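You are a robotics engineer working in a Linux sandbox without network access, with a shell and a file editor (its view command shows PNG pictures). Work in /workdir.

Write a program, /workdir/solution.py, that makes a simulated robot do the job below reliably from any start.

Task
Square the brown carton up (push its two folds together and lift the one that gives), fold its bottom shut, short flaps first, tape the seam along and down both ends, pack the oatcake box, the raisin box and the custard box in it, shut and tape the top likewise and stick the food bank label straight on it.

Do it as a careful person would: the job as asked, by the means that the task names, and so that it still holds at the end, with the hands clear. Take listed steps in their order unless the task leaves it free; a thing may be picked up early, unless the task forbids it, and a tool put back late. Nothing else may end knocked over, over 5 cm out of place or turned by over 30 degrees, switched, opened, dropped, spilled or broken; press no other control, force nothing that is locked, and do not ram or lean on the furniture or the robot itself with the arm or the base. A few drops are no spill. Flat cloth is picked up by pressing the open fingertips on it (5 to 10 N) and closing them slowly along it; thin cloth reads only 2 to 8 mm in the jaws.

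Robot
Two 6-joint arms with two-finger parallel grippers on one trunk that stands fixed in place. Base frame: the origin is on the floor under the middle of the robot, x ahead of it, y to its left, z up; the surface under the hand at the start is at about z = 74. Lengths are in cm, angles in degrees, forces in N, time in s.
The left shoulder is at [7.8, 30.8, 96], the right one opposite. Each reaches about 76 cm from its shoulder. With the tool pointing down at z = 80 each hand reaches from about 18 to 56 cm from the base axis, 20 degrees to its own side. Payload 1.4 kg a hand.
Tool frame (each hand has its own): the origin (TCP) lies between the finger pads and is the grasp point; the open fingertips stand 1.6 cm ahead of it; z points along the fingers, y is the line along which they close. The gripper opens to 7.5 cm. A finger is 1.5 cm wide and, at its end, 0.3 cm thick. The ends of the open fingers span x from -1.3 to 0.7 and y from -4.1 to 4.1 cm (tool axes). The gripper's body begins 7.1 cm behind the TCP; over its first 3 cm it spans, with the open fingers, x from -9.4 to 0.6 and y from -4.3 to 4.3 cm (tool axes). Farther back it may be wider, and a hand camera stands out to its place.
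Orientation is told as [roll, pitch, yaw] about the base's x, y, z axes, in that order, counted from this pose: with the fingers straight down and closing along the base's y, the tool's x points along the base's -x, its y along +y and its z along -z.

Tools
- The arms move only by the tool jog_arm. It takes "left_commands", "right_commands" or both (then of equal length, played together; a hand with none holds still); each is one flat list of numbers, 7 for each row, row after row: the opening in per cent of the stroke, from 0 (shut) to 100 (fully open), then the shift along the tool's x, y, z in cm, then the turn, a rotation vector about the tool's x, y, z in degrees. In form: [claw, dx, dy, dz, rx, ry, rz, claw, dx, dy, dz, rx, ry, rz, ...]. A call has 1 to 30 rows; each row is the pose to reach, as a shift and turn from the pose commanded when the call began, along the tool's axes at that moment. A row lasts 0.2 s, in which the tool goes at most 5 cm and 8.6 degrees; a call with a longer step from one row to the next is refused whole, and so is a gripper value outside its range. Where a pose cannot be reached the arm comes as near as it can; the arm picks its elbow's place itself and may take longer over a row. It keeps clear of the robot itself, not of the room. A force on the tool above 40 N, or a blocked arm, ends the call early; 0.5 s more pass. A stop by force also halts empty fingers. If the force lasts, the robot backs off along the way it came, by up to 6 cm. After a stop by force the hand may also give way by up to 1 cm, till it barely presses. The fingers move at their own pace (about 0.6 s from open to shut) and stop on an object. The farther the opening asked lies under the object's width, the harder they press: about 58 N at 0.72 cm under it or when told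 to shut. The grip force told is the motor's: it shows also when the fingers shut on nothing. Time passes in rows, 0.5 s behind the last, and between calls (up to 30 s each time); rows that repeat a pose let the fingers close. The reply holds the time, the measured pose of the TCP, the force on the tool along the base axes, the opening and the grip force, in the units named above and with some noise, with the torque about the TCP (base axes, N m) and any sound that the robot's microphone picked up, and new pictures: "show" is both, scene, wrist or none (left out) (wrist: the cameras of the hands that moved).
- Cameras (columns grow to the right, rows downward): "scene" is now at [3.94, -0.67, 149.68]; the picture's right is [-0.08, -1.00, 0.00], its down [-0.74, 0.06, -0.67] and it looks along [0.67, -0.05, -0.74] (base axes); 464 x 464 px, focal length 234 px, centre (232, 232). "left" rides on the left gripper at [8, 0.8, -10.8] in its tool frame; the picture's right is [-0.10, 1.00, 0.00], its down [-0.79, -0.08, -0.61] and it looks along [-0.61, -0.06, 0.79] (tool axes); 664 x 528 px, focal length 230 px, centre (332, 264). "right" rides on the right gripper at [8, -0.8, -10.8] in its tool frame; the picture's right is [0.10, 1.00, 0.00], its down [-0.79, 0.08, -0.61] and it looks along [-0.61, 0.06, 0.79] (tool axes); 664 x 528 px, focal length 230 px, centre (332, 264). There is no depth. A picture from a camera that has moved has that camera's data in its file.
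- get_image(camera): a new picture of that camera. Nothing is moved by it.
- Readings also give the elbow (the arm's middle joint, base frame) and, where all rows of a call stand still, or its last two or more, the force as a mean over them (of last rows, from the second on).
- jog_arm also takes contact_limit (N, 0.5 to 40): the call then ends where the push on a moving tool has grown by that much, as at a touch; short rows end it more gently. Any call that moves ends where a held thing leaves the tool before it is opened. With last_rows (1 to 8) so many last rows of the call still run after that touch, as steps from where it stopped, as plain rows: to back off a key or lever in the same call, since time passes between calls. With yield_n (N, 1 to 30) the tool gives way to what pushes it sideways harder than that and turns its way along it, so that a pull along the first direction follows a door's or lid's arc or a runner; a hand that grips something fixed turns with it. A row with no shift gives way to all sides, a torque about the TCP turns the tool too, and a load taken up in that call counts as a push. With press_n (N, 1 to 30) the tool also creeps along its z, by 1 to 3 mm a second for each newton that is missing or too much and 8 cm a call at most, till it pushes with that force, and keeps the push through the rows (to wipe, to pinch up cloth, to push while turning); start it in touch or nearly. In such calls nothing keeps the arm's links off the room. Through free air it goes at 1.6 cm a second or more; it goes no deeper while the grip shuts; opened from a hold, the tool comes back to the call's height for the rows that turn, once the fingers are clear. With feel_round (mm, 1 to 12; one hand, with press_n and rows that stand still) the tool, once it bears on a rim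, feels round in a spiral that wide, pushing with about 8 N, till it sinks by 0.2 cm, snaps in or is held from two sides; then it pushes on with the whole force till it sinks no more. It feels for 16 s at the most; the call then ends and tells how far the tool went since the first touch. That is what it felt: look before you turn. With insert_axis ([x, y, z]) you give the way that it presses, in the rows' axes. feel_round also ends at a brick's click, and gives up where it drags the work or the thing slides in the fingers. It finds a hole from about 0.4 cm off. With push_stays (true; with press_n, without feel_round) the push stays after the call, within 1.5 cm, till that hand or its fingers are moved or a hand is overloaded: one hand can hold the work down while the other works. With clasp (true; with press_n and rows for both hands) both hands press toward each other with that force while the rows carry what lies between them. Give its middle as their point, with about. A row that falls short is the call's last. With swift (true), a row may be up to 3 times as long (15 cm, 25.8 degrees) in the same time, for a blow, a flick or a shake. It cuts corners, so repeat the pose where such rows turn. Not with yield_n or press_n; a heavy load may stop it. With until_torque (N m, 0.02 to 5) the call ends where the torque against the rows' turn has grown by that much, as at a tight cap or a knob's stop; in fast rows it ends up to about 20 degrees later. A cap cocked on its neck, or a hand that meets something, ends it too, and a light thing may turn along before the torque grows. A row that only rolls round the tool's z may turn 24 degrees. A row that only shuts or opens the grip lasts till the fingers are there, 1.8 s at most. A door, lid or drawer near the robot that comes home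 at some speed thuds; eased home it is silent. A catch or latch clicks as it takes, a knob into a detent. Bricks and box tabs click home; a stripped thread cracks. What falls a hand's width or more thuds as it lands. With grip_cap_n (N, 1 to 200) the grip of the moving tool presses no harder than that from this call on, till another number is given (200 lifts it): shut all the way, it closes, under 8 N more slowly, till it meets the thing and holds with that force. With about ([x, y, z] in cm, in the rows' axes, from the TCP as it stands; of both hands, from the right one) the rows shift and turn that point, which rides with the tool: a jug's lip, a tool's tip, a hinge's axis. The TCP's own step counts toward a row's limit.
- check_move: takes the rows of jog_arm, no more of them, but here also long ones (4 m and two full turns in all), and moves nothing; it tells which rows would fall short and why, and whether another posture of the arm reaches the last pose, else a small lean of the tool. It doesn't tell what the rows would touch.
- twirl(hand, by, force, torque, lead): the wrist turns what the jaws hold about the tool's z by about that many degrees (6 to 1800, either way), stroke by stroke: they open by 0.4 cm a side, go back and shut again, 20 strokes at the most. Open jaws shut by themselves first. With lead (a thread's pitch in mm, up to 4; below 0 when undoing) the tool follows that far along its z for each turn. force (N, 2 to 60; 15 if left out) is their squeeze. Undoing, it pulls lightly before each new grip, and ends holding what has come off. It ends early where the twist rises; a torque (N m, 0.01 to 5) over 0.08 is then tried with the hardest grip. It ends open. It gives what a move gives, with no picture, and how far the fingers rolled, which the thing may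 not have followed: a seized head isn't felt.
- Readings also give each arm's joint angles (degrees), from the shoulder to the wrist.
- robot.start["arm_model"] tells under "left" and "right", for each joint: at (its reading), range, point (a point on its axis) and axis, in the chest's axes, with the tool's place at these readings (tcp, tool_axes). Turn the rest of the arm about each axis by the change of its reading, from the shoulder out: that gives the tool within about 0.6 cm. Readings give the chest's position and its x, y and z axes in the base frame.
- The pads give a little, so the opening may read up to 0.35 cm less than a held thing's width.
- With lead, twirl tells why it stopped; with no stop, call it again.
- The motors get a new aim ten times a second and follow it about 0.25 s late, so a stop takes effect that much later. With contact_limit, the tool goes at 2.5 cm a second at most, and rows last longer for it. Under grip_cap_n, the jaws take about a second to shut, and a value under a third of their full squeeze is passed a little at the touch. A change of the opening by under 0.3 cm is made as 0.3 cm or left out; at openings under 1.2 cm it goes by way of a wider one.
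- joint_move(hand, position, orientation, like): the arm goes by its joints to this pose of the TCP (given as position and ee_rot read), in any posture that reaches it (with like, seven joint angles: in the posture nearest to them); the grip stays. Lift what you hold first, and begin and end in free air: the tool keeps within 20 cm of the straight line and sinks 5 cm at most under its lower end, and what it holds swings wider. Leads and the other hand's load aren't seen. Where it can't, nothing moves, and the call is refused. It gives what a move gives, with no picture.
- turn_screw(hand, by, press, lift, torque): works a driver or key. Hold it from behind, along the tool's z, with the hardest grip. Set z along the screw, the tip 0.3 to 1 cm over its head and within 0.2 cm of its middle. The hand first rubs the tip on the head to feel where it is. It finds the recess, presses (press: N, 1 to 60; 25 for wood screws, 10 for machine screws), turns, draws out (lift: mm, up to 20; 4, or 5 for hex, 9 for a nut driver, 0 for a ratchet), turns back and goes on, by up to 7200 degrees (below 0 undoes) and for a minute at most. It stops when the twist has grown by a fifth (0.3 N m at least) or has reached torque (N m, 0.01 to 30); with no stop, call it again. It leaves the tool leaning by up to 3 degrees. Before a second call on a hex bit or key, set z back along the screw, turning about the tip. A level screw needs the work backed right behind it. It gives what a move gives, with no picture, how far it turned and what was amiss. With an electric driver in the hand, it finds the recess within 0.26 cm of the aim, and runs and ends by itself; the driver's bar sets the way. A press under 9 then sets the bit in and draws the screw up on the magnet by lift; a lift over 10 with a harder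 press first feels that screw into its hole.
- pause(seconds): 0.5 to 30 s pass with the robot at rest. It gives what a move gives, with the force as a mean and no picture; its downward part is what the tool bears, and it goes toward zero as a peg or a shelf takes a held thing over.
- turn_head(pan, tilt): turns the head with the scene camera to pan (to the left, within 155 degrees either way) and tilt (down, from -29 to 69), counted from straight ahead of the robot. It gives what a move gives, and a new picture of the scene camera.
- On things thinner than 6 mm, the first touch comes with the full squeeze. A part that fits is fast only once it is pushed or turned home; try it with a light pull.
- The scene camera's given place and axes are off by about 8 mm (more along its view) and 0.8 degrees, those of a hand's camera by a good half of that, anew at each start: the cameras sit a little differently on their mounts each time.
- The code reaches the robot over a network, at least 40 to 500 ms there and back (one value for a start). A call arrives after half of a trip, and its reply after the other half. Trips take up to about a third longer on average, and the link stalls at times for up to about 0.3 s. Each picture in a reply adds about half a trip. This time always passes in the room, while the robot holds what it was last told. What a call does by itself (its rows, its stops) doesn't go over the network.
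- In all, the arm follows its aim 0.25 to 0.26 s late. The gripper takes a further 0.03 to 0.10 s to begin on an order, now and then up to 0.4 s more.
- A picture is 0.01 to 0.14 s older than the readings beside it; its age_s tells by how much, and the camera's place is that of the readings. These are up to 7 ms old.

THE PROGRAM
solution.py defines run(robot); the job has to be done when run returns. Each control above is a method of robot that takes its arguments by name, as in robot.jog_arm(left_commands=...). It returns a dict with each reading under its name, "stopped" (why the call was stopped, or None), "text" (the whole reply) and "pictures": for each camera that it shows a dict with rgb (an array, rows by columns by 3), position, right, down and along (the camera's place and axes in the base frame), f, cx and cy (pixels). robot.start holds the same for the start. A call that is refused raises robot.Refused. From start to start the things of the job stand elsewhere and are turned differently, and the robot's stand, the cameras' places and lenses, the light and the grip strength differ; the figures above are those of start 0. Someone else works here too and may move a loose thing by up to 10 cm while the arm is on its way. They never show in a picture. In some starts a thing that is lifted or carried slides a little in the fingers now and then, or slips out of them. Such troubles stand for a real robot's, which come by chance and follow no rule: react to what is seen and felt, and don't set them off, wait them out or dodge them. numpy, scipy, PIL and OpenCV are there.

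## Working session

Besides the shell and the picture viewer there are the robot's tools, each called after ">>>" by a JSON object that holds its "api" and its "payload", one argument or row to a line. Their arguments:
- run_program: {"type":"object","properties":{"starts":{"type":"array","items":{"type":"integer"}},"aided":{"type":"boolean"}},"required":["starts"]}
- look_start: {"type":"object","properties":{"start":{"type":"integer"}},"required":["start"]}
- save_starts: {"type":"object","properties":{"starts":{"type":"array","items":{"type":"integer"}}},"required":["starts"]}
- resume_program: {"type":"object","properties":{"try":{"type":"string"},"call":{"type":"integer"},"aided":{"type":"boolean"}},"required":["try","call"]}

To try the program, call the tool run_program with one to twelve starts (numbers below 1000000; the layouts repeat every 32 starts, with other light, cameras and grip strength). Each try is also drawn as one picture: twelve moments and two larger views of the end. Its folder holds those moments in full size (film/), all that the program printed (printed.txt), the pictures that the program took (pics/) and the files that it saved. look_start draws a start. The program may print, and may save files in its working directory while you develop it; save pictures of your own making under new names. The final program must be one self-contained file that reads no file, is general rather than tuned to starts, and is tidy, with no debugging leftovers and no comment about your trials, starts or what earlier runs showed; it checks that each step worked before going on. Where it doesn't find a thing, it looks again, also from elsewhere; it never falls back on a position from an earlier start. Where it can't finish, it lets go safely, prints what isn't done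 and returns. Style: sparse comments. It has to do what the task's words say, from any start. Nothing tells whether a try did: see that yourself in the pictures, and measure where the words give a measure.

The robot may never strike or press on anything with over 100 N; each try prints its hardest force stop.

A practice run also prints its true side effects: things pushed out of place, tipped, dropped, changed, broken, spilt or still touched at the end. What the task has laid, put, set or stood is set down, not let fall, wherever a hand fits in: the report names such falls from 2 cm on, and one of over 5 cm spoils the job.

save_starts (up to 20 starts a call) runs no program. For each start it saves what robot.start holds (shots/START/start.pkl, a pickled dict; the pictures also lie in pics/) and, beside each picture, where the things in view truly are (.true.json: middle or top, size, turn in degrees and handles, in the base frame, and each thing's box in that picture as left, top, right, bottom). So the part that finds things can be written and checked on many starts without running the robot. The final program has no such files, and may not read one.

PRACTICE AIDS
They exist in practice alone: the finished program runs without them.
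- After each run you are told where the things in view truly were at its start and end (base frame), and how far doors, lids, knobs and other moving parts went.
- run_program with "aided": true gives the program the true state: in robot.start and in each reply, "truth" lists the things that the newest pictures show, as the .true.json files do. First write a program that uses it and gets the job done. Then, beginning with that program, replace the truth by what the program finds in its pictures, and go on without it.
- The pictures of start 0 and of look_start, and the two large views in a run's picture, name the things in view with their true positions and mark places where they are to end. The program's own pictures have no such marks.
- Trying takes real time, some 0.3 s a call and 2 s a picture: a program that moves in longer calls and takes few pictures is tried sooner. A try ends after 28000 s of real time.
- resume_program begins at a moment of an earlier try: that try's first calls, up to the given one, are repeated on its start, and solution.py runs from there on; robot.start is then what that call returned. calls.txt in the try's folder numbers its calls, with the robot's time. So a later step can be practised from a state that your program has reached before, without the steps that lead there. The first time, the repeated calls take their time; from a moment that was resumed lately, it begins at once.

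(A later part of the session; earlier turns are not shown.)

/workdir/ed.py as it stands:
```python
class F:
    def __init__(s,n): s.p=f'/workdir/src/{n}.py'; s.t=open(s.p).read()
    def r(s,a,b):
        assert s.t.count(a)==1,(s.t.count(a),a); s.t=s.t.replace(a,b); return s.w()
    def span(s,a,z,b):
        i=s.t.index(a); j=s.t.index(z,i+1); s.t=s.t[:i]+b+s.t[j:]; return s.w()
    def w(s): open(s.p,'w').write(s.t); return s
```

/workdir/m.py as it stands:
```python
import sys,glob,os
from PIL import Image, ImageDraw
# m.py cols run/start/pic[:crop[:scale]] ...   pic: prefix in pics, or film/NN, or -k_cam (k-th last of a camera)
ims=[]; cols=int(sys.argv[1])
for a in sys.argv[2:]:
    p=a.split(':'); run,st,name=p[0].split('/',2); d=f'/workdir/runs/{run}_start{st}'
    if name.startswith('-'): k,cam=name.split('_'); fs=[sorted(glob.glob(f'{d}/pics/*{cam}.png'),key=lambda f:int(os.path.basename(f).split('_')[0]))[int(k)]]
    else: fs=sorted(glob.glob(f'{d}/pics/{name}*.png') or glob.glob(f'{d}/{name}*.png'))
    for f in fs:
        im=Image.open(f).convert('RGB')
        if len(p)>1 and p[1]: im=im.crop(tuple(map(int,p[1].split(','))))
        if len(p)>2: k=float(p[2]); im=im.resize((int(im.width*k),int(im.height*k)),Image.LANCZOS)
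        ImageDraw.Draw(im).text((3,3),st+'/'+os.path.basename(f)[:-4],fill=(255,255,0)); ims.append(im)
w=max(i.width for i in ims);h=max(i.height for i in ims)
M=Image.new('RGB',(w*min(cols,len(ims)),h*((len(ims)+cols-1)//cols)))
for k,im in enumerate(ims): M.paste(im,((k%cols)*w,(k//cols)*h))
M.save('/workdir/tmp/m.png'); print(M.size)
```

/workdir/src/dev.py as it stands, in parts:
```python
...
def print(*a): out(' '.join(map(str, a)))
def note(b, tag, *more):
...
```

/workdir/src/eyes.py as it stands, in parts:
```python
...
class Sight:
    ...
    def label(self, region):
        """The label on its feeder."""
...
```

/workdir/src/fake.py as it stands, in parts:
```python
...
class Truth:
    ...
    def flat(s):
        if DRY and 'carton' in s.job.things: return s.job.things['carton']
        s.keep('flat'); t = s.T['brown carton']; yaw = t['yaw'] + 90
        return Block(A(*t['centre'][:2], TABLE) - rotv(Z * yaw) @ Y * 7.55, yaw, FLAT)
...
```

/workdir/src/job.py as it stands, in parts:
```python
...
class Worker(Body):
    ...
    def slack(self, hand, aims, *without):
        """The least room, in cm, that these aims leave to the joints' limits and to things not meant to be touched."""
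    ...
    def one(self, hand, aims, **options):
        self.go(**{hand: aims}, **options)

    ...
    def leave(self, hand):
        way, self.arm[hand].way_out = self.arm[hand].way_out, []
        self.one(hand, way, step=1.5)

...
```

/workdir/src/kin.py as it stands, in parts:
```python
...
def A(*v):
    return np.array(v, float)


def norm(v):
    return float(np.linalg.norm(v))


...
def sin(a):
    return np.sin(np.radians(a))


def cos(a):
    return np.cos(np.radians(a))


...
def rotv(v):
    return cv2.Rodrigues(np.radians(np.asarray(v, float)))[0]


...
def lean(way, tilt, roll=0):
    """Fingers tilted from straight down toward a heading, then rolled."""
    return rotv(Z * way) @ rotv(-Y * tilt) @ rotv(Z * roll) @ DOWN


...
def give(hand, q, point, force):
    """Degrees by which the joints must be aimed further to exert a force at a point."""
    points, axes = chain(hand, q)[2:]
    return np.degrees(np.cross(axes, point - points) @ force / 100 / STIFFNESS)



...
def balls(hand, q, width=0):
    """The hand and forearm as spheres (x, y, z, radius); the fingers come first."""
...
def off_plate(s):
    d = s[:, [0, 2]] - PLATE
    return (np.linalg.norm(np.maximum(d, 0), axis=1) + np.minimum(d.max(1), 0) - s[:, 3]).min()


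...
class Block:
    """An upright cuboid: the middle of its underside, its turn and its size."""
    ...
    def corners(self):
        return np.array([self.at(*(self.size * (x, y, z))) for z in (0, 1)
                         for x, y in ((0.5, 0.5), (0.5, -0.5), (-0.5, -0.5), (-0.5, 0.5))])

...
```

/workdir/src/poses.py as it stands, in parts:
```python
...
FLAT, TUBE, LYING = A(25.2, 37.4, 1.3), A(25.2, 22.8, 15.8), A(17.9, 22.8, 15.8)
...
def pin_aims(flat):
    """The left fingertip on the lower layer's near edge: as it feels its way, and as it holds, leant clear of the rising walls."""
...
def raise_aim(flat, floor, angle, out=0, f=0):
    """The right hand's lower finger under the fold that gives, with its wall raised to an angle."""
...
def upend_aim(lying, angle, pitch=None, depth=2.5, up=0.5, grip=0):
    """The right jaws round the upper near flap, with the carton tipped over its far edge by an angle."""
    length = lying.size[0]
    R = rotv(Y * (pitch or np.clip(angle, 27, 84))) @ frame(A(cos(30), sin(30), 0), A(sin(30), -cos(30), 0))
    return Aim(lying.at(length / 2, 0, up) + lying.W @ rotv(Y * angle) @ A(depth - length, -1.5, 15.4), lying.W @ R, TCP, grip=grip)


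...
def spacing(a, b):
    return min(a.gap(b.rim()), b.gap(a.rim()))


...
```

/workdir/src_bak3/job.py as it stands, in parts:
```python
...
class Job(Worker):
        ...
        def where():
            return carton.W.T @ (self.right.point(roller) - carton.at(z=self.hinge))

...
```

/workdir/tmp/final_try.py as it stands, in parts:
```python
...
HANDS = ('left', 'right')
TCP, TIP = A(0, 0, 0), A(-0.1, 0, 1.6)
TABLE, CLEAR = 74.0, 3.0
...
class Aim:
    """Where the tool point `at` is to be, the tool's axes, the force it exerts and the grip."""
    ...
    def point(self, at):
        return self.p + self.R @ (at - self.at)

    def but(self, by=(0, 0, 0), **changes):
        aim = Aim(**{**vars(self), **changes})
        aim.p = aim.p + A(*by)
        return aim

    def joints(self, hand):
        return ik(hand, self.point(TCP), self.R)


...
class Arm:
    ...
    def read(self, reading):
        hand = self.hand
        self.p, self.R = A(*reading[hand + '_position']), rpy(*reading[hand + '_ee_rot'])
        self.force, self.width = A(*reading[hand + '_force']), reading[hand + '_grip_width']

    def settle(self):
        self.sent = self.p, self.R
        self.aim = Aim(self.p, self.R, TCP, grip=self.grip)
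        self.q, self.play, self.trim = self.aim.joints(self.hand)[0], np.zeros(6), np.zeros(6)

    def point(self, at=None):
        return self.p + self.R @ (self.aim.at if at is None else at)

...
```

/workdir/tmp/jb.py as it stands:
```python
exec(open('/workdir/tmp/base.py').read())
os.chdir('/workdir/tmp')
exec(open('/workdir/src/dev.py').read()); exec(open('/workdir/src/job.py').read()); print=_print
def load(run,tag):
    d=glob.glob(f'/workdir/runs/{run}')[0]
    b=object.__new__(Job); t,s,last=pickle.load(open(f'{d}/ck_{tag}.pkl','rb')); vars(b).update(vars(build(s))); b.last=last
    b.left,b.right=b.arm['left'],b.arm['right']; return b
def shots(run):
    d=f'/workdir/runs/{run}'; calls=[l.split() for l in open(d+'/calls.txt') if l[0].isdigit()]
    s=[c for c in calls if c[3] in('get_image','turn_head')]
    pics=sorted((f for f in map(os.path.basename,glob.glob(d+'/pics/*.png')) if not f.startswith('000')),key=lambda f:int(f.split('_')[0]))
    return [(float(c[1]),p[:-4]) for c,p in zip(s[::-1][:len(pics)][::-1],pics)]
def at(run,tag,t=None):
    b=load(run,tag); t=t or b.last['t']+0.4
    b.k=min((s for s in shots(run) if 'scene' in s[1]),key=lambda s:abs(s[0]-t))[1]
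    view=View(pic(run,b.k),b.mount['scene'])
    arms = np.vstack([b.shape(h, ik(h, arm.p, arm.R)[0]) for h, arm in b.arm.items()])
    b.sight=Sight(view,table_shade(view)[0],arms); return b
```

```bash
cd /workdir && for d in runs/147_start* runs/148_start{57,74,81}; do echo -n "$(basename $d): "; awk '/^\[pin t/{if(!p){printf "%s | ", last; p=1}; printf "pin %s %s | ", $3,$4} /^\[carton/{last=$3" "$4" "$5; if(p&&n<3){printf "%s | ", last; n++}} /== square/{exit}' $d/full.txt; echo; done; grep -l "start17\b" /dev/null; ls runs | grep -E "start(17|49|81|113)$" | tr '\n' ' '
```

```text
147_start64: [47.8 -15.2] -0.70 | pin 0.40 0.27 | [48.1 -15.3] -1.50 | [48.8 -7.5] -1.90 | [48.8 -7.7] -1.90 | 
147_start66: [42. -14.7] -0.40 | pin 0.48 0.34 | [43.1 -15. ] | [44.6 -7.1] -3.80 | [44.4 -6.7] -2.60 | 
147_start68: [44.3 -16.2] 1.10 | pin 0.61 0.32 | [45.7 -16.4] -3.00 | [46.8 -8.3] -1.50 | [46.8 -8.1] -2.20 | 
147_start72: [41.9 -4.4] -2.30 | pin 0.49 0.31 | [42.7 -4.8] -3.80 | [43.9 2.9] -3.80 | [43.8 3.5] -4.10 | 
147_start73: [47.2 -15.2] 4.50 | pin 0.48 0.29 | [48.3 -15.6] 2.30 | [49. -7.9] 3.10 | [49. -8.4] 1.50 | 
147_start74: [44.1 -14. ] | pin 0.69 0.21 | [45. -14.2] 1.10 | [47.7 0.9] -1.50 | pin 0.42 0.32 | [48.2 0.7] -2.60 | 
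147_start77: [43.5 -15.6] 4.90 | pin 0.55 0.27 | [44.1 -15.7] 3.40 | [44.4 -7.7] 1.90 | [44.2 -7.3] 3.70 | 
147_start78: [43.9 -14.7] 5.20 | pin 0.59 0.25 | [44.1 -14.7] 4.50 | [43.8 -7. ] | [43.7 -6.4] 4.50 | 
147_start81: [38.9 -6.1] -4.50 | pin 1.46 1.15 | pin 0.75 0.07 | pin 0.80 0.07 | pin 0.67 0.37 | [41.4 -7.2] -9.00 | [45.4 1.3] -4.90 | [45.1 7.7] -8.20 | 
147_start84: [44.1 -8.2] 11.20 | pin 0.51 0.25 | [45.1 -8.5] 7.90 | [44.8 -0.7] 8.60 | [44.8 -0.7] 7.90 | 
147_start90: [47.6 -13.3] 1.90 | pin 0.48 0.22 | [47.6 -13.5] 1.90 | [48. -5.9] -0.40 | [48. -5.1] 0.00 | 
147_start94: [48.4 -14.9] 0.00 | pin 0.41 0.26 | [48.6 -14.9] 0.00 | [49.4 -6.9] 0.00 | [49.1 -5.8] 0.40 | 
148_start57: [40.9 -6.1] -3.40 | pin 0.52 0.26 | [41.7 -6.5] -4.90 | [43.5 1.4] -4.90 | [43.3 1. ] | 
148_start74: [43.9 -14. ] | pin 0.43 0.23 | [44.7 -14.2] 1.10 | [45.1 -6. ] | [45. -5.8] 1.90 | 
148_start81: [40.6 -15.9] 1.10 | pin 0.46 0.22 | [41.3 -16.3] -1.50 | [42.1 -7.9] 1.50 | [42.3 -7.2] 1.10 | 
058_start17 059_start17 069_start17 078_start17 079_start17 089_start17 095_start17 096_start17 101_start17 104_start17 108_start17 109_start17 116_start17 117_start17 118_start17 119_start17 147_start81 148_start113 148_start49 148_start81 149_start113 
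```

```bash
cd /workdir && python3 m.py 3 148/81/124_scene:150,130,330,310:3 148/81/127_scene:150,130,330,310:3 148/49/152_scene:150,130,330,310:3
```

```text
(1620, 540)
```

View /workdir/tmp/m.png

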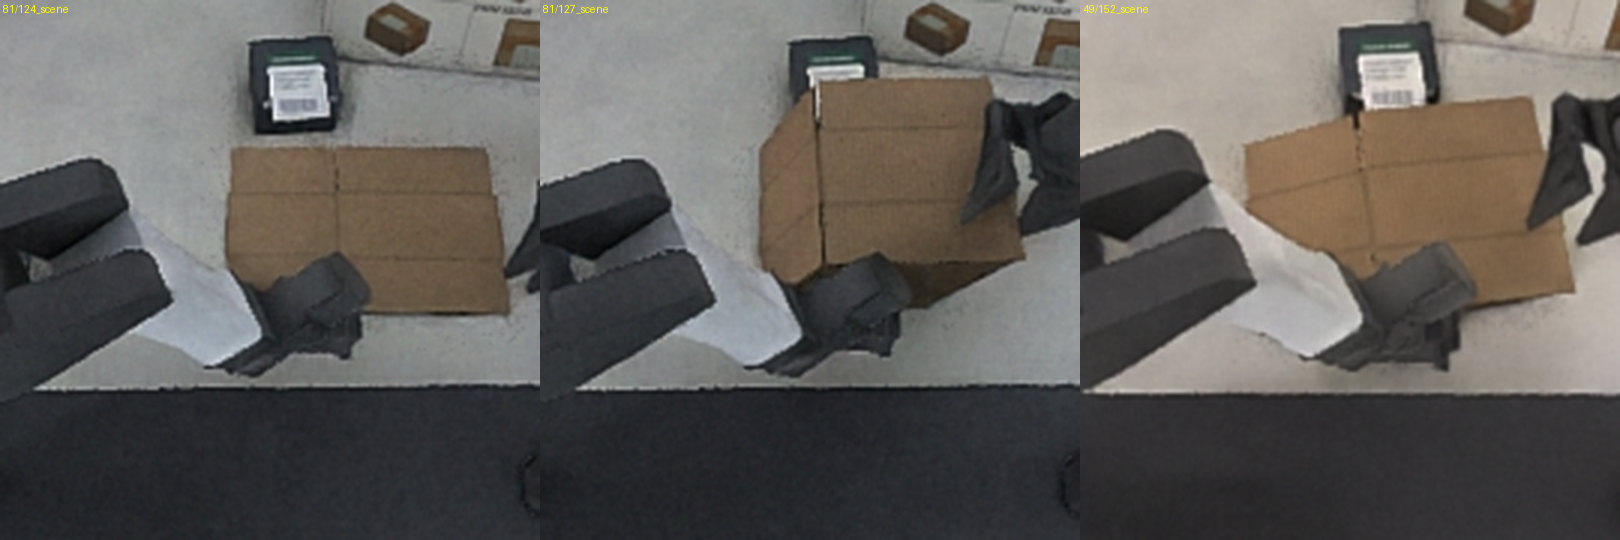

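```bash
cd /workdir && python3 - <<'E'
from ed import F
p=F('poses')
p.r("""    p = A(np.interp(angle, [45, 100], [-9, 1.5]), -3.75 - r * cos(angle), floor + r * sin(angle))
""","""    near = flat.at(-10, -18.7)[0]
    x, forward = np.interp(near, [24, 28], [-7.2, -9]), np.interp(near, [23, 28, 38], [-18, -8, 22])
    p = A(np.interp(angle, [45, 100], [x, 1.5]), -3.75 - r * cos(angle), floor + r * sin(angle))
""")
p=F('poses'); p.r("""    forward = np.interp(flat.at(-10, -18.7)[0], [28, 38], [-8, 22])
""","")
E
cat > tmp/fp.py <<'E'
exec(open('/workdir/tmp/jb.py').read())
b=load('148_start113','room'); print({k:(v.foot,v.yaw) for k,v in b.things.items()}, b.edge)
def terms(self,flat):
    swept = Block(flat.at(0, 6), flat.yaw, (25.2, 49.4, 15))
    room = {name[:3]:round(spacing(b, swept),1) for name, b in self.things.items() if name != 'carton'}
    tube = Block(flat.at(0, 7.6), flat.yaw, TUBE)
    feel, hold = pin_aims(flat)
    right = [raise_aim(flat, 0.2, a, out) for a, out in ((0, 2.5), (45, 0), (90, 0), (140, 0))]
    right += [upend_aim(tube, 0, *more, grip=100) for more in ((45, -2.5), (27, 2.5, 0))]
    return room['fee'],min(v for k,v in room.items() if k!='fee'),A(flat.at(-14, 6)[0] - self.edge, flat.corners()[:, 0].min() - self.edge + 2),'L',A(*[self.slack('left',[a],'carton') for a in (feel.but(Z * 5, f=Z * 0), feel, hold)]),round(np.degrees(np.arccos(-feel.R[2,2]))),round(np.degrees(np.arccos(-hold.R[2,2]))),'R',A(*[self.slack('right',[a],'carton') for a in right])
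for yaw in (0,-5,-10,-15,-20):
  for y in (-10,-7,-4):
    x=36
    while spacing(b.things['feeder'],Block(Block((x+.1,y,TABLE),yaw,FLAT).at(0,6),yaw,(25.2,49.4,15)))>1.3: x+=.1
    print(yaw,y,round(x,1),*terms(b,Block((x,y,TABLE),yaw,FLAT)))
E
python3 tmp/fp.py
```

```text
{'gun': (array([ 33.4, -59.5,  74. ]), np.float64(12.539522272929815)), 'feeder': (array([59.3, -7.5, 74. ]), np.float64(1.0)), 'carton': (array([ 32.4, -20.4,  74. ]), np.float64(1.5)), 'custard box': (array([30.7, 39.7, 74. ]), np.float64(2.0400000000000063)), 'oatcake box': (array([31.1, 30.9, 74. ]), np.float64(2.0400000000000063)), 'raisin box': (array([42.8, 39.3, 74. ]), np.float64(-88.04000000000002))} 19.6
0 -10 38.1 1.4 7.2 [4.5 7.9] L [ 2.8  0.4 -2.1] 28 42 R [ 4.4  9.7 12.3  8.7  1.3  2.6]
0 -7 38.1 1.4 4.2 [4.5 7.9] L [ 2.8  0.4 -2.3] 28 42 R [ 4.4  9.7 11.9  7.2  1.3  2.6]
0 -4 38.1 1.4 1.2 [4.5 7.9] L [ 2.8  0.3 -2.4] 28 42 R [ 4.4  9.7 10.9  5.6  1.3  2.6]
-5 -10 37.3 1.4 6.3 [4.3 5.5] L [ 2.7  0.1 -2. ] 28 42 R [ 3.4  9.7 13.2  9.5  1.3  2.5]
-5 -7 37.6 1.4 3.3 [4.6 5.8] L [ 2.9  0.3 -1.9] 28 42 R [ 3.4  9.7 12.9  7.8  1.3  2.7]
-5 -4 37.9 1.3 0.3 [4.9 6.1] L [ 3.2  0.6 -1.8] 28 42 R [ 3.4  9.7 11.7  5.9  1.3  3. ]
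-10 -10 36.4 1.4 5.6 [4.1 3.1] L [ 2.6 -0.2 -2.3] 28 42 R [ 2.   9.7 14.1 10.5  1.1  2.4]
-10 -7 37.0 1.3 2.6 [4.7 3.7] L [ 3.   0.3 -1.9] 28 42 R [ 2.3  9.7 14.   8.5  1.3  3. ]
-10 -4 37.5 1.3 -0.4 [5.2 4.2] L [ 3.4  0.8 -1.6] 28 42 R [ 2.4  9.7 12.7  6.5  1.3  3.5]
-15 -10 36 0.8 5.2 [4.4 1.4] L [ 2.8  0.1 -2.1] 28 42 R [-0.6  8.7 15.1 10.8  1.3  2.9]
-15 -7 36.2 1.4 2.2 [4.6 1.6] L [ 2.9  0.3 -2. ] 28 42 R [-0.4  8.9 15.4  9.4  1.3  3.1]
-15 -4 37.0 1.4 -0.8 [5.4 2.4] L [ 3.5  1.  -1.4] 28 42 R [ 0.4  9.4 13.9  7.1  1.4  3.9]
-20 -10 36 -0.3 5.0 [5.3 0.2] L [ 3.4  1.  -1.3] 28 42 R [-1.7  7.4 15.5 10.7  1.4  4. ]
-20 -7 36 0.7 2.1 [5.3 0.2] L [ 3.4  1.  -1.4] 28 42 R [-1.7  7.4 15.5  9.8  1.4  4. ]
-20 -4 36.4 1.3 -0.9 [5.7 0.6] L [ 3.7  1.3 -1.1] 28 42 R [-1.7  7.8 15.3  7.9  1.6  4.3]
```

```bash
cd /workdir && cat > tmp/hp.py <<'E'
exec(open('/workdir/tmp/jb.py').read())
def aim(flat,x, f, pitch, side=28, roll=100):
    R = rotv(-Y * pitch) @ rotv(-X * side) @ lean(0, 0, -roll)
    return Aim(flat.at(x - 12.6, 6.3), flat.W @ R, f=flat.W @ A(*f), grip=0)
def ev(flat,a,hand='left'):
    q,m=a.joints(hand); s=balls(hand,q+give(hand,q,a.p,a.f)); s0=balls(hand,q)
    k=s0[:,2]-s0[:,3]<74+15.5
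    intr=np.where(k,s0[:,0]+s0[:,3]-(flat.foot[0]-12.6),-9)
    return off_plate(s),off_plate(s0),intr[:12].max(),intr[12:].max(),12+intr[12:].argmax(),m
flat=Block((38,-14,TABLE),0,FLAT)
for w in ((31,28,100),(29,28,100),(28,30,95),(28,32,90)): print(w,A(*ev(flat,aim(flat,1,(3,0,-19),*w))))
R=[]
for pitch in range(14,36,2):
  for side in range(-20,56,5):
    for roll in range(60,121,5):
        e=ev(flat,aim(flat,1,(3,0,-19),pitch,side,roll))
        if e[-1]>5: R.append((max(e[2]-0.8,e[3])-e[0],pitch,side,roll,e))
R.sort()
for r in R[:25]: print(round(r[0],1),r[1:4],A(*r[4]))
print()
for r in [r for r in R if 25<=r[2]<=30][:8]: print(round(r[0],1),r[1:4],A(*r[4]))
E
python3 tmp/hp.py
```

```text
(31, 28, 100) [-3.4 -1.1  1.3  0.4 14.  47.1]
(29, 28, 100) [-2.9 -0.6  1.4  0.7 14.  47.7]
(28, 30, 95) [-2.4 -0.1  1.4  1.1 14.  46.4]
(28, 32, 90) [-2.1  0.1  1.4  1.3 14.  44.8]
-0.3 (14, -15, 95) [ 3.5  3.5  2.1  3.2 14.   7.9]
-0.2 (14, -15, 90) [ 3.9  3.9  2.4  3.7 20.   7.5]
-0.1 (14, -10, 90) [ 3.6  4.   2.3  3.5 20.  13.7]
-0.1 (14, -10, 95) [ 3.2  3.6  2.1  3.1 14.  14.1]
-0.0 (16, -15, 95) [ 2.9  2.9  1.9  2.9 14.   8.5]
-0.0 (14, -15, 100) [ 3.1  3.1  2.   3.1 14.   8.3]
0.0 (14, -5, 90) [ 3.3  3.9  2.2  3.3 20.  20. ]
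0.1 (14, -15, 85) [ 4.2  4.1  2.7  4.3 20.   7.2]
0.1 (14, 0, 90) [ 3.   3.9  2.1  3.1 14.  26.3]
0.1 (16, -15, 90) [ 3.3  3.3  2.2  3.5 20.   8.2]
0.2 (14, -5, 95) [ 2.9  3.4  2.   3.1 14.  20.4]
0.2 (14, -10, 85) [ 3.9  4.1  2.6  4.1 20.  13.4]
0.2 (18, -15, 95) [ 2.4  2.4  1.7  2.6 14.   9.2]
0.2 (16, -10, 95) [ 2.6  3.1  1.8  2.8 14.  14.8]
0.2 (16, -10, 90) [ 3.   3.4  2.1  3.2 20.  14.5]
0.2 (16, -15, 100) [ 2.6  2.6  1.8  2.8 14.   9. ]
0.3 (14, -10, 100) [ 2.7  3.   2.   3.1 14.  14.5]
0.3 (14, -5, 85) [ 3.6  4.   2.5  4.  20.  19.7]
0.3 (16, -5, 90) [ 2.7  3.6  1.9  3.  20.  20.8]
0.4 (14, 5, 90) [ 2.8  3.7  2.1  3.1 14.  32.7]
0.4 (16, -15, 85) [ 3.7  3.7  2.5  4.1 20.   7.9]
0.4 (14, 0, 85) [ 3.4  4.   2.4  3.8 20.  26. ]
0.4 (14, 0, 95) [ 2.6  3.3  2.   3.1 14.  26.7]
0.4 (16, 0, 90) [ 2.4  3.6  1.8  2.8 14.  27.2]
0.5 (18, -15, 90) [ 2.7  2.7  2.   3.2 20.   8.8]

1.2 (14, 25, 85) [ 2.1  4.   2.2  3.3 14.  56.9]
1.3 (16, 25, 85) [ 1.7  3.6  2.   3.  14.  57.5]
1.6 (14, 30, 85) [ 1.9  3.9  2.3  3.4 14.  53.2]
1.6 (14, 25, 90) [ 1.7  3.3  2.1  3.3 14.  57.4]
1.6 (16, 30, 85) [ 1.5  3.5  2.   3.1 14.  52.2]
1.6 (16, 25, 80) [ 1.9  3.9  2.2  3.5 20.  57.7]
1.6 (18, 25, 80) [ 1.4  3.6  2.   3.1 20.  56.8]
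1.6 (18, 25, 85) [ 1.1  3.2  1.8  2.7 14.  56.4]
```

```bash
cd /workdir && cat > tmp/hp2.py <<'E'
exec(open('/workdir/tmp/hp.py').read().split("for w in")[0])
for y in (-14,-8):
  flat=Block((38,y,TABLE),0,FLAT)
  for w in ((29,28,100),(28,20,97),(27,14,95),(26,8,95),(25,4,95),(24,0,95),(24,0,90),(23,-4,93),(22,-6,93),(20,-6,93)): print(y,w,A(*ev(flat,aim(flat,1,(3,0,-19),*w))),A(*ev(flat,aim(flat,1,(3,-3,-19),*w)))[0],A(*ev(flat,aim(flat,1,(0,-3,-19),*w)))[0])
E
python3 tmp/hp2.py
```

```text
-14 (29, 28, 100) [-2.9 -0.6  1.4  0.7 14.  47.7] -2.849267954451208 -3.574438955991012
-14 (28, 20, 97) [-2.4  0.1  1.4  0.8 14.  57. ] -2.37782991275233 -2.943940536377096
-14 (27, 14, 95) [-1.9  0.6  1.4  0.9 14.  50.4] -1.8481776647083281 -2.444322889314088
-14 (26, 8, 95) [-1.4  0.8  1.4  1.1 14.  42.1] -1.3557715273084598 -1.981120531233608
-14 (25, 4, 95) [-0.9  1.   1.4  1.2 14.  36.4] -0.8872225592238481 -1.533696696323493
-14 (24, 0, 95) [-0.4  1.1  1.4  1.4 14.  30.7] -0.38832392528944926 -1.0556798398913196
-14 (24, 0, 90) [-0.   1.5  1.4  1.5 14.  30.4] -0.04218712629330401 -0.7141444576596507
-14 (23, -4, 93) [ 0.3  1.4  1.5  1.7 14.  24.9] 0.27566270919174496 -0.4138260878945106
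-14 (22, -6, 93) [ 0.8  1.6  1.5  1.8 14.  21.9] 0.6903705785751546 -0.010625986880271832
-14 (20, -6, 93) [ 1.3  2.2  1.5  2.2 14.  21.2] 1.2755779883019924 0.5677315855200211
-8 (29, 28, 100) [-3.2 -0.6  1.4  0.7 14.  33.1] -2.997660374899394 -3.67371755574324
-8 (28, 20, 97) [-2.7  0.1  1.4  0.8 14.  41.5] -2.4361295743981692 -2.9439114004514857
-8 (27, 14, 95) [-2.1  0.6  1.4  0.9 14.  48.6] -1.7888281048183212 -2.3136843453217923
-8 (26, 8, 95) [-1.5  0.8  1.4  1.1 14.  56. ] -1.3043611937564623 -1.850605680044789
-8 (25, 4, 95) [-1.   1.   1.4  1.2 14.  53.9] -0.8710794740523955 -1.4296859038410092
-8 (24, 0, 95) [-0.5  1.1  1.4  1.4 14.  48.2] -0.41604088577017295 -0.980003710735835
-8 (24, 0, 90) [-0.2  1.5  1.4  1.5 14.  47.8] -0.04890786106854472 -0.6228696986419764
-8 (23, -4, 93) [ 0.2  1.4  1.5  1.7 14.  42.4] 0.2217790619418918 -0.3445995738131251
-8 (22, -6, 93) [ 0.6  1.6  1.5  1.8 14.  39.4] 0.6330627033513081 0.0647817853866739
-8 (20, -6, 93) [ 1.2  2.2  1.5  2.2 14.  38.6] 1.2320339667586229 0.6462625441498591
```

```bash
cd /workdir && for d in runs/14[0-7]_start* runs/13*_start*; do if grep -q "^\[feeder" $d/full.txt 2>/dev/null; then echo -n "$(basename $d): "; grep "^\[feeder" $d/full.txt | sed 's/.*foo\[\([0-9.]*\),.*t[0-9]* \([0-9.-]*\) \([0-9.]*\) .e.*/\1\/\2\/\3/' | tr '\n' ' '; echo; fi; done | cut -c1-330
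```

```text
142_start18: 59.6/0.15/9.48 59.6/0.22/11.98 59.6/0.27/14.48 59.6/0.30/16.98 59.6/0.36/19.48 60.2/1.11/19.85 61.2/2.42/18.27 62.5/3.92/16.02 
142_start5: 61.1/0.23/9.19 61.1/0.28/11.69 61.1/0.34/14.19 61.1/0.39/16.69 61.2/0.50/19.19 61.7/1.13/19.99 62.7/2.31/18.87 63.7/3.52/17.65 
144_start18: 59.6/0.11/9.50 59.6/0.18/12.00 59.6/0.23/14.50 59.6/0.28/17.00 60.0/0.84/18.05 60.5/1.45/18.90 61.2/2.31/18.89 62.0/3.27/18.53 63.0/4.40/17.57 
144_start5: 61.1/0.18/9.38 61.1/0.22/11.88 61.1/0.25/14.38 61.1/0.28/16.88 61.1/0.34/19.38 61.6/1.00/20.05 62.3/1.78/20.33 63.2/2.92/19.32 
144_start54: 60.3/0.72/7.49 60.3/0.74/9.99 60.3/0.79/12.49 60.3/0.85/14.99 60.3/0.89/17.49 60.3/0.94/19.99 61.2/1.89/19.68 62.7/3.41/17.36 
147_start66: 59.0/0.15/9.46 59.0/0.21/11.96 59.0/0.27/14.46 59.0/0.34/16.96 59.3/0.73/18.60 59.9/1.34/19.47 61.0/2.42/18.68 
147_start72: 60.9/0.55/8.06 60.9/0.60/10.56 60.9/0.70/13.06 60.9/0.75/15.56 60.9/0.81/18.06 61.5/1.42/18.93 62.5/2.46/18.31 
147_start81: 54.4/0.15/9.47 54.4/0.23/11.97 54.4/0.27/14.47 54.4/0.33/16.97 54.4/0.36/19.47 55.0/1.10/19.88 56.5/2.57/17.74 57.9/3.96/15.90 
147_start84: 63.3/0.20/9.32 63.3/0.22/11.82 63.3/0.31/14.32 
```

```bash
cd /workdir && python3 - <<'E'
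from ed import F
F('poses').r("""    near = flat.at(-10, -18.7)[0]
    x, forward = np.interp(near, [24, 28], [-7.2, -9]), np.interp(near, [23, 28, 38], [-18, -8, 22])
    p = A(np.interp(angle, [45, 100], [x, 1.5]), -3.75 - r * cos(angle), floor + r * sin(angle))
    p -= inward * (0.35 + out) if angle > 60 else Y * out
""","""    p = A(np.interp(angle, [45, 100], [-9, 1.5]), -3.75 - r * cos(angle), floor + r * sin(angle))
    p -= inward * (0.35 + out) if angle > 60 else Y * out
    forward = np.interp(flat.at(-10, -18.7)[0], [28, 38], [-8, 22])
""")
F('poses').r("""((31,), (29,), (28, 30, 95), (28, 32, 90))]""","""((31,), (29,), (28, 20, 97), (27, 14, 95), (26, 8, 95), (24, 0, 93), (22, -6, 93))]""")
F('job').r("4.2 - norm(label.foot","4 - norm(label.foot")
F('job').span("            start, push, lead, moved = arm.point()","            self.leave(hand)\n\n    @property\n    def spot","""            start, push, lead, moved = arm.point(), 7, 0, []
            while push < 27 and np.ptp(moved or [0]) < by - 0.2:
                self.one(hand, way[3].but(along * lead, p=start, f=along * push - Z * 2), step=0.5)
                moved.append((arm.point() - start) @ along)
                push, lead = (push, lead + 0.3) if moved[-1] > lead + 0.1 else (push + 2, lead)
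                note(self, 'feeder', 'food bank label', moved[-1], push)
""")
F('job').r("""        room = min(spacing(b, swept) for name, b in self.things.items() if name != 'carton')
""","""        room = min(spacing(b, swept) - 0.9 * (name == 'feeder') for name, b in self.things.items() if name != 'carton')
""")
F('job').r("(flat.foot[1] + 19) / 2)","(flat.foot[0] - 35.6) / 5, (flat.foot[1] + 19) / 2)")
F('job').r("spacing(flat, self.things['feeder']) < -0.9","spacing(flat, self.things['feeder']) < -0.5")
F('bot').r("""                for h in HANDS if reply['stopped'] else rows:
                    self.arm[h].settle()
""","""                for h in HANDS if reply['stopped'] else rows:
                    self.arm[h].settle(pressing=not reply['stopped'] and self.arm[h].aim.f.any())
""")
F('bot').r("""    def settle(self):
        self.sent = self.p, self.R
""","""    def settle(self, pressing=False):
        if not pressing:
            self.sent = self.p, self.R
""")
F('bot').r("if span(arm.sent, (arm.p, arm.R), 1.2, 2.5) > 1:","if span((arm.aim.point(TCP), arm.aim.R), (arm.p, arm.R), 0.7, 2) > 1:")
E
grep -c "align" runs/147_start*/full.txt; python3 mk.py until=upend tries=3
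```

```text
runs/147_start64/full.txt:0
runs/147_start66/full.txt:2
runs/147_start68/full.txt:0
runs/147_start72/full.txt:0
runs/147_start73/full.txt:0
runs/147_start74/full.txt:4
runs/147_start77/full.txt:0
runs/147_start78/full.txt:0
runs/147_start81/full.txt:2
runs/147_start84/full.txt:8
runs/147_start90/full.txt:0
runs/147_start94/full.txt:8
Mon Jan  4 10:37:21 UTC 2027
undefined: set()
```

>>> {"api": "run_program", "payload": {
  "starts": [49,113,145,89],
  "aided": true
}}

```text
start 49: the program ran to its end; ended at 304 s after 156 calls; force stops 0; side effects: none; picture: runs/150_start49/film.png
truly, at the start (base frame, cm): oatcake box middle [25.5, 7.2, 76.0], turned -102.0 degrees; brown carton inside top [28.1, -13.1, 81.8], turned -89.0 degrees; raisin box middle [37.7, 6.2, 75.8], turned -94.0 degrees; custard box middle [53.7, 10.7, 76.1], turned 171.0 degrees; food bank label middle [54.4, -7.9, 81.5], turned -88.0 degrees; brown carton back wall middle [32.8, -28.0, 75.1], turned to 178.0 degrees (shut 90.0, open 0.0); brown carton back top flap middle [41.7, -27.8, 75.1], turned to 0.0 degrees (shut 90.0, open 0.0); brown carton left wall middle [32.5, -9.5, 74.8], turned to 2.0 degrees (shut 90.0, open 0.0); brown carton front top flap middle [41.5, -12.8, 74.2], turned to 0.0 degrees (shut 90.0, open 0.0); brown carton back bottom flap middle [24.0, -28.1, 75.1], turned to 0.0 degrees (shut 90.0, open 0.0); brown carton left top flap middle [41.0, -9.3, 74.8], turned to 0.0 degrees (shut 90.0, open 0.0); brown carton front bottom flap middle [23.7, -13.1, 74.2], turned to 0.0 degrees (shut 90.0, open 0.0); brown carton left bottom flap middle [24.0, -9.6, 74.8], turned to 0.0 degrees (shut 90.0, open 0.0); label feeder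 middle [57.0, -7.8, 77.7], turned -88.0 degrees; red tape gun middle [42.3, -56.1, 76.9], turned 12.0 degrees
truly, at the end (base frame, cm): brown carton middle [39.0, -0.2, 74.2], turned -85.0 degrees; oatcake box middle [26.5, 36.3, 76.0], turned -87.0 degrees; brown carton inside top [34.5, -0.6, 81.8], turned -85.0 degrees; raisin box middle [35.8, 38.0, 75.8], turned -88.0 degrees; custard box middle [46.2, 39.7, 76.1], turned -177.0 degrees; food bank label middle [58.4, -7.8, 81.5], turned -88.0 degrees; brown carton front bottom flap middle [30.1, -1.0, 74.2], turned to 1.0 degrees (shut 90.0, open 0.0); brown carton back bottom flap middle [31.5, -15.9, 75.3], turned to 0.4 degrees (shut 90.0, open 0.0); brown carton left bottom flap middle [30.2, 2.5, 75.0], turned to -0.9 degrees (shut 90.0, open 0.0); brown carton right bottom flap middle [32.2, -19.4, 74.5], turned to -0.0 degrees (shut 90.0, open 0.0); brown carton back wall middle [40.3, -15.1, 75.3], turned to 177.1 degrees (shut 90.0, open 0.0); brown carton left wall middle [38.6, 3.3, 74.9], turned to 2.9 degrees (shut 90.0, open 0.0); brown carton right wall middle [40.7, -18.6, 74.6], turned to 2.9 degrees (shut 90.0, open 0.0); brown carton front top flap middle [47.8, 0.6, 74.2], turned to 0.4 degrees (shut 90.0, open 0.0); brown carton back top flap middle [49.2, -14.3, 75.3], turned to -0.0 degrees (shut 90.0, open 0.0); brown carton left top flap middle [47.1, 4.1, 74.9], turned to -0.1 degrees (shut 90.0, open 0.0)
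truly, parts that move: brown carton back wall turns from 90 (shut) to 0 (open) degrees: 178 at the start, 175.4 to 178 on the way, 177.1 at the end; brown carton back top flap turns from 90 (shut) to 0 (open) degrees: 0 at the start, -0.1 to 0 on the way, -0 at the end; brown carton left wall turns from 90 (shut) to 0 (open) degrees: 2 at the start, 2 to 4.6 on the way, 2.9 at the end; brown carton front top flap turns from 90 (shut) to 0 (open) degrees: 0 at the start, 0 to 0.5 on the way, 0.4 at the end; brown carton back bottom flap turns from 90 (shut) to 0 (open) degrees: 0 at the start, -0.2 to 0.4 on the way, 0.4 at the end; brown carton left top flap turns from 90 (shut) to 0 (open) degrees: 0 at the start, -0.2 to 0.1 on the way, -0.1 at the end; brown carton front bottom flap turns from 90 (shut) to 0 (open) degrees: 0 at the start, -0.1 to 1 on the way, 1 at the end; brown carton left bottom flap turns from 90 (shut) to 0 (open) degrees: 0 at the start, -0.9 to 0.5 on the way, -0.9 at the end
clear_table: the custard box has moved
  ! t157 left hand out of reach, approached as far as the arm can: row 4 (row 4: the arm would meet the robot's body; short by 0.6 cm and 1.0 degrees)
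square_up: the fold did not come up
  ! t221 left hand out of reach, approached as far as the arm can: row 5 (row 5: the arm would meet the robot's body; short by 1.0 cm and 2.0 degrees)
square_up: the fold did not come up
  ! t279 left hand out of reach, approached as far as the arm can: row 5 (row 5: the arm would meet the robot's body; short by 0.9 cm and 2.0 degrees)
square_up: the fold did not come up
TROUBLE square the fold did not come up 300.8
END square 300.8

start 113: the program ran to its end; ended at 370 s after 184 calls; force stops 0; side effects: none; picture: runs/150_start113/film.png
truly, at the start (base frame, cm): oatcake box middle [25.5, 7.2, 76.0], turned -102.0 degrees; brown carton inside top [28.1, -13.1, 81.8], turned -89.0 degrees; raisin box middle [37.7, 6.2, 75.8], turned -94.0 degrees; custard box middle [53.7, 10.7, 76.1], turned 171.0 degrees; food bank label middle [54.4, -7.9, 81.5], turned -88.0 degrees; brown carton back wall middle [32.8, -28.0, 75.1], turned to 178.0 degrees (shut 90.0, open 0.0); brown carton back top flap middle [41.7, -27.8, 75.1], turned to 0.0 degrees (shut 90.0, open 0.0); brown carton back bottom flap middle [24.0, -28.1, 75.1], turned to 0.0 degrees (shut 90.0, open 0.0); brown carton left wall middle [32.5, -9.5, 74.8], turned to 2.0 degrees (shut 90.0, open 0.0); brown carton front top flap middle [41.5, -12.8, 74.2], turned to 0.0 degrees (shut 90.0, open 0.0); brown carton front bottom flap middle [23.7, -13.1, 74.2], turned to 0.0 degrees (shut 90.0, open 0.0); brown carton left top flap middle [41.0, -9.3, 74.8], turned to 0.0 degrees (shut 90.0, open 0.0); brown carton left bottom flap middle [24.0, -9.6, 74.8], turned to 0.0 degrees (shut 90.0, open 0.0); label feeder middle [57.0, -7.8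, 77.7], turned -88.0 degrees; red tape gun middle [42.3, -56.1, 76.9], turned 12.0 degrees
truly, at the end (base frame, cm): brown carton middle [41.9, 2.9, 74.2], turned -99.0 degrees; oatcake box middle [31.2, 31.4, 76.0], turned 2.0 degrees; brown carton inside top [37.5, 3.5, 81.9], turned -99.0 degrees; raisin box middle [43.0, 38.6, 75.8], turned -88.0 degrees; custard box middle [30.3, 39.8, 76.1], turned -178.0 degrees; food bank label middle [58.6, -7.8, 81.5], turned -88.0 degrees; brown carton front bottom flap middle [33.1, 4.2, 74.2], turned to -0.0 degrees (shut 90.0, open 0.0); brown carton left bottom flap middle [34.0, 7.6, 74.9], turned to 0.4 degrees (shut 90.0, open 0.0); brown carton right bottom flap middle [30.7, -14.1, 74.5], turned to 0.5 degrees (shut 90.0, open 0.0); brown carton back bottom flap middle [30.9, -10.6, 75.2], turned to -0.2 degrees (shut 90.0, open 0.0); brown carton left wall middle [42.4, 6.4, 74.9], turned to 2.5 degrees (shut 90.0, open 0.0); brown carton right wall middle [39.1, -15.4, 74.5], turned to 2.5 degrees (shut 90.0, open 0.0); brown carton back wall middle [39.7, -11.9, 75.2], turned to 177.5 degrees (shut 90.0, open 0.0); brown carton right top flap middle [47.5, -16.7, 74.6], turned to 1.1 degrees (shut 90.0, open 0.0); brown carton back top flap middle [48.5, -13.3, 75.3], turned to -0.8 degrees (shut 90.0, open 0.0); brown carton left top flap middle [50.8, 5.1, 74.9], turned to -0.5 degrees (shut 90.0, open 0.0)
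truly, parts that move: brown carton back wall turns from 90 (shut) to 0 (open) degrees: 178 at the start, 170.2 to 178 on the way, 177.5 at the end; brown carton back top flap turns from 90 (shut) to 0 (open) degrees: 0 at the start, -2.3 to 0 on the way, -0.8 at the end; brown carton back bottom flap turns from 90 (shut) to 0 (open) degrees: 0 at the start, -0.2 to 0.2 on the way, -0.2 at the end; brown carton left wall turns from 90 (shut) to 0 (open) degrees: 2 at the start, 2 to 9.8 on the way, 2.5 at the end; brown carton front top flap turns from 90 (shut) to 0 (open) degrees: 0 at the start, 0 to 0.8 on the way, 0.8 at the end; brown carton front bottom flap turns from 90 (shut) to 0 (open) degrees: 0 at the start, 0 to 1.7 on the way, -0 at the end; brown carton left top flap turns from 90 (shut) to 0 (open) degrees: 0 at the start, -0.5 to 0 on the way, -0.5 at the end; brown carton left bottom flap turns from 90 (shut) to 0 (open) degrees: 0 at the start, -1.1 to 0.4 on the way, 0.4 at the end
  ! t22 stopped in row 5 (left hand): the held thing left the tool; the commanded pose is now the measured one
clear_table: an arm was stopped on its way
square_up: the fold did not come up
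  ! t211 left hand out of reach, approached as far as the arm can: row 10 (row 10: the arm would meet the robot's body; short by 0.4 cm and 0.0 degrees)
  ! t286 left hand out of reach, approached as far as the arm can: row 12 (row 12: the arm would meet the robot's body; short by 1.3 cm and 0.0 degrees)
square_up: an arm was stopped
  ! t328 left hand out of reach, approached as far as the arm can: row 4 (row 4: the arm would meet the robot's body; short by 0.6 cm and 1.0 degrees)
square_up: found no hold on the lower layer
TROUBLE square found no hold on the lower layer 367.1
END square 367.1

start 145: the program ran to its end; ended at 370 s after 149 calls; force stops 0; side effects: none; picture: runs/150_start145/film.png
truly, at the start (base frame, cm): brown carton middle [32.6, -13.0, 74.2], turned -89.0 degrees; oatcake box middle [25.5, 7.2, 76.0], turned -102.0 degrees; brown carton inside top [28.1, -13.1, 81.8], turned -89.0 degrees; raisin box middle [37.7, 6.2, 75.8], turned -94.0 degrees; custard box middle [53.7, 10.7, 76.1], turned 171.0 degrees; food bank label middle [54.4, -7.9, 81.5], turned -88.0 degrees; brown carton left wall middle [32.5, -9.5, 74.8], turned to 2.0 degrees (shut 90.0, open 0.0); brown carton left bottom flap middle [24.0, -9.6, 74.8], turned to 0.0 degrees (shut 90.0, open 0.0); brown carton front bottom flap middle [23.7, -13.1, 74.2], turned to 0.0 degrees (shut 90.0, open 0.0); brown carton back wall middle [32.8, -28.0, 75.1], turned to 178.0 degrees (shut 90.0, open 0.0); brown carton back bottom flap middle [24.0, -28.1, 75.1], turned to 0.0 degrees (shut 90.0, open 0.0); brown carton left top flap middle [41.0, -9.3, 74.8], turned to 0.0 degrees (shut 90.0, open 0.0); brown carton front top flap middle [41.5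, -12.8, 74.2], turned to 0.0 degrees (shut 90.0, open 0.0); brown carton back top flap middle [41.7, -27.8, 75.1], turned to 0.0 degrees (shut 90.0, open 0.0); label feeder middle [57.0, -7.8, 77.7], turned -88.0 degrees
truly, at the end (base frame, cm): brown carton middle [40.6, 0.5, 76.1], turned -81.0 degrees; oatcake box middle [31.4, 31.6, 76.0], turned 2.0 degrees; brown carton inside top [35.0, -0.4, 82.9], turned -81.0 degrees; raisin box middle [43.2, 39.1, 75.8], turned -88.0 degrees; custard box middle [31.2, 40.1, 76.1], turned -177.0 degrees; food bank label middle [58.2, -7.8, 81.5], turned -88.0 degrees; brown carton back bottom flap middle [33.6, -15.4, 78.2], turned to 0.2 degrees (shut 90.0, open 0.0); brown carton front bottom flap middle [31.9, -0.8, 74.7], turned to 1.4 degrees (shut 90.0, open 0.0); brown carton left bottom flap middle [31.4, 2.9, 76.7], turned to -0.4 degrees (shut 90.0, open 0.0); brown carton right bottom flap middle [34.9, -19.0, 76.3], turned to 0.4 degrees (shut 90.0, open 0.0); brown carton back wall middle [42.3, -14.0, 79.7], turned to 167.4 degrees (shut 90.0, open 0.0); brown carton left wall middle [39.7, 4.1, 78.1], turned to 12.6 degrees (shut 90.0, open 0.0); brown carton back top flap middle [50.9, -12.7, 81.3], turned to -2.3 degrees (shut 90.0, open 0.0); brown carton front top flap middle [49.2, 1.9, 77.5], turned to 0.4 degrees (shut 90.0, open 0.0); brown carton left top flap middle [48.0, 5.4, 79.5], turned to -0.1 degrees (shut 90.0, open 0.0); label feeder middle [60.8, -7.7, 77.7], turned -88.0 degrees
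truly, parts that move: brown carton left wall turns from 90 (shut) to 0 (open) degrees: 2 at the start, 2 to 12.6 on the way, 12.6 at the end; brown carton left bottom flap turns from 90 (shut) to 0 (open) degrees: 0 at the start, -0.6 to 0.4 on the way, -0.4 at the end; brown carton front bottom flap turns from 90 (shut) to 0 (open) degrees: 0 at the start, 0 to 1.4 on the way, 1.4 at the end; brown carton back wall turns from 90 (shut) to 0 (open) degrees: 178 at the start, 167.4 to 178 on the way, 167.4 at the end; brown carton back bottom flap turns from 90 (shut) to 0 (open) degrees: 0 at the start, 0 to 5.9 on the way, 0.2 at the end; brown carton left top flap turns from 90 (shut) to 0 (open) degrees: 0 at the start, -0.4 to 0 on the way, -0.1 at the end; brown carton front top flap turns from 90 (shut) to 0 (open) degrees: 0 at the start, 0 to 0.6 on the way, 0.4 at the end; brown carton back top flap turns from 90 (shut) to 0 (open) degrees: 0 at the start, -2.3 to 0.2 on the way, -2.3 at the end
square_up: the fold did not come up
square_up: lost sight of the carton
square_up: the fold did not come up
TROUBLE square the fold did not come up 365.4
END square 365.4

start 89: the program ran to its end; ended at 247 s after 127 calls; force stops 0; side effects: none; picture: runs/150_start89/film.png
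truly, at the start (base frame, cm): brown carton middle [34.1, -6.2, 74.2], turned -88.0 degrees; oatcake box middle [24.9, 30.9, 76.0], turned -91.0 degrees; brown carton inside top [29.7, -6.4, 81.8], turned -88.0 degrees; raisin box middle [32.0, 16.7, 75.8], turned 126.0 degrees; custard box middle [48.7, 24.4, 76.1], turned -117.0 degrees; food bank label middle [57.3, 0.2, 81.5], turned -92.0 degrees; brown carton left wall middle [34.0, -2.7, 74.8], turned to 2.0 degrees (shut 90.0, open 0.0); brown carton front bottom flap middle [25.3, -6.5, 74.2], turned to 0.0 degrees (shut 90.0, open 0.0); brown carton left bottom flap middle [25.5, -3.0, 74.8], turned to 0.0 degrees (shut 90.0, open 0.0); brown carton back wall middle [34.6, -21.2, 75.1], turned to 178.0 degrees (shut 90.0, open 0.0); brown carton back bottom flap middle [25.7, -21.5, 75.1], turned to 0.0 degrees (shut 90.0, open 0.0); brown carton front top flap middle [43.0, -6.0, 74.2], turned to 0.0 degrees (shut 90.0, open 0.0); brown carton left top flap middle [42.5, -2.5, 74.8], turned to 0.0 degrees (shut 90.0, open 0.0); brown carton back top flap middle [43.5, -20.9, 75.1], turned to 0.0 degrees (shut 90.0, open 0.0); label feeder middle [59.9, 0.1, 77.7], turned -92.0 degrees; red tape gun middle [41.3, -41.1, 76.9], turned 25.0 degrees
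truly, at the end (base frame, cm): brown carton middle [31.2, 3.9, 86.6], turned -91.0 degrees; raisin box middle [36.9, 46.4, 75.8], turned 177.0 degrees; food bank label middle [61.3, 0.1, 81.5], turned -92.0 degrees; red tape gun middle [41.3, -41.1, 76.9], turned 25.0 degrees; brown carton left bottom flap middle [39.1, 14.6, 95.1], turned to 0.4 degrees (shut 90.0, open 0.0); brown carton left wall middle [39.1, 14.6, 86.6], turned to 87.8 degrees (shut 90.0, open 0.0); brown carton left top flap middle [39.1, 14.6, 78.2], turned to -0.0 degrees (shut 90.0, open 0.0); brown carton front bottom flap middle [31.2, 3.9, 95.5], turned to 0.2 degrees (shut 90.0, open 0.0)
truly, parts that move: brown carton left wall turns from 90 (shut) to 0 (open) degrees: 2 at the start, 2 to 135 on the way, 87.8 at the end; brown carton front bottom flap turns from 90 (shut) to 0 (open) degrees: 0 at the start, -3.1 to 0.2 on the way, 0.2 at the end; brown carton left bottom flap turns from 90 (shut) to 0 (open) degrees: 0 at the start, 0 to 0.4 on the way, 0.4 at the end; brown carton back wall turns from 90 (shut) to 0 (open) degrees: 178 at the start, 45 to 178 on the way, 92.2 at the end; brown carton back bottom flap turns from 90 (shut) to 0 (open) degrees: 0 at the start, -7.4 to 1.5 on the way, 1.5 at the end; brown carton front top flap turns from 90 (shut) to 0 (open) degrees: 0 at the start, 0 to 4.2 on the way, 1.4 at the end; brown carton left top flap turns from 90 (shut) to 0 (open) degrees: 0 at the start, 0 to 0 on the way, -0 at the end; brown carton back top flap turns from 90 (shut) to 0 (open) degrees: 0 at the start, 0 to 0 on the way, 0 at the end
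END upend 243.3
```

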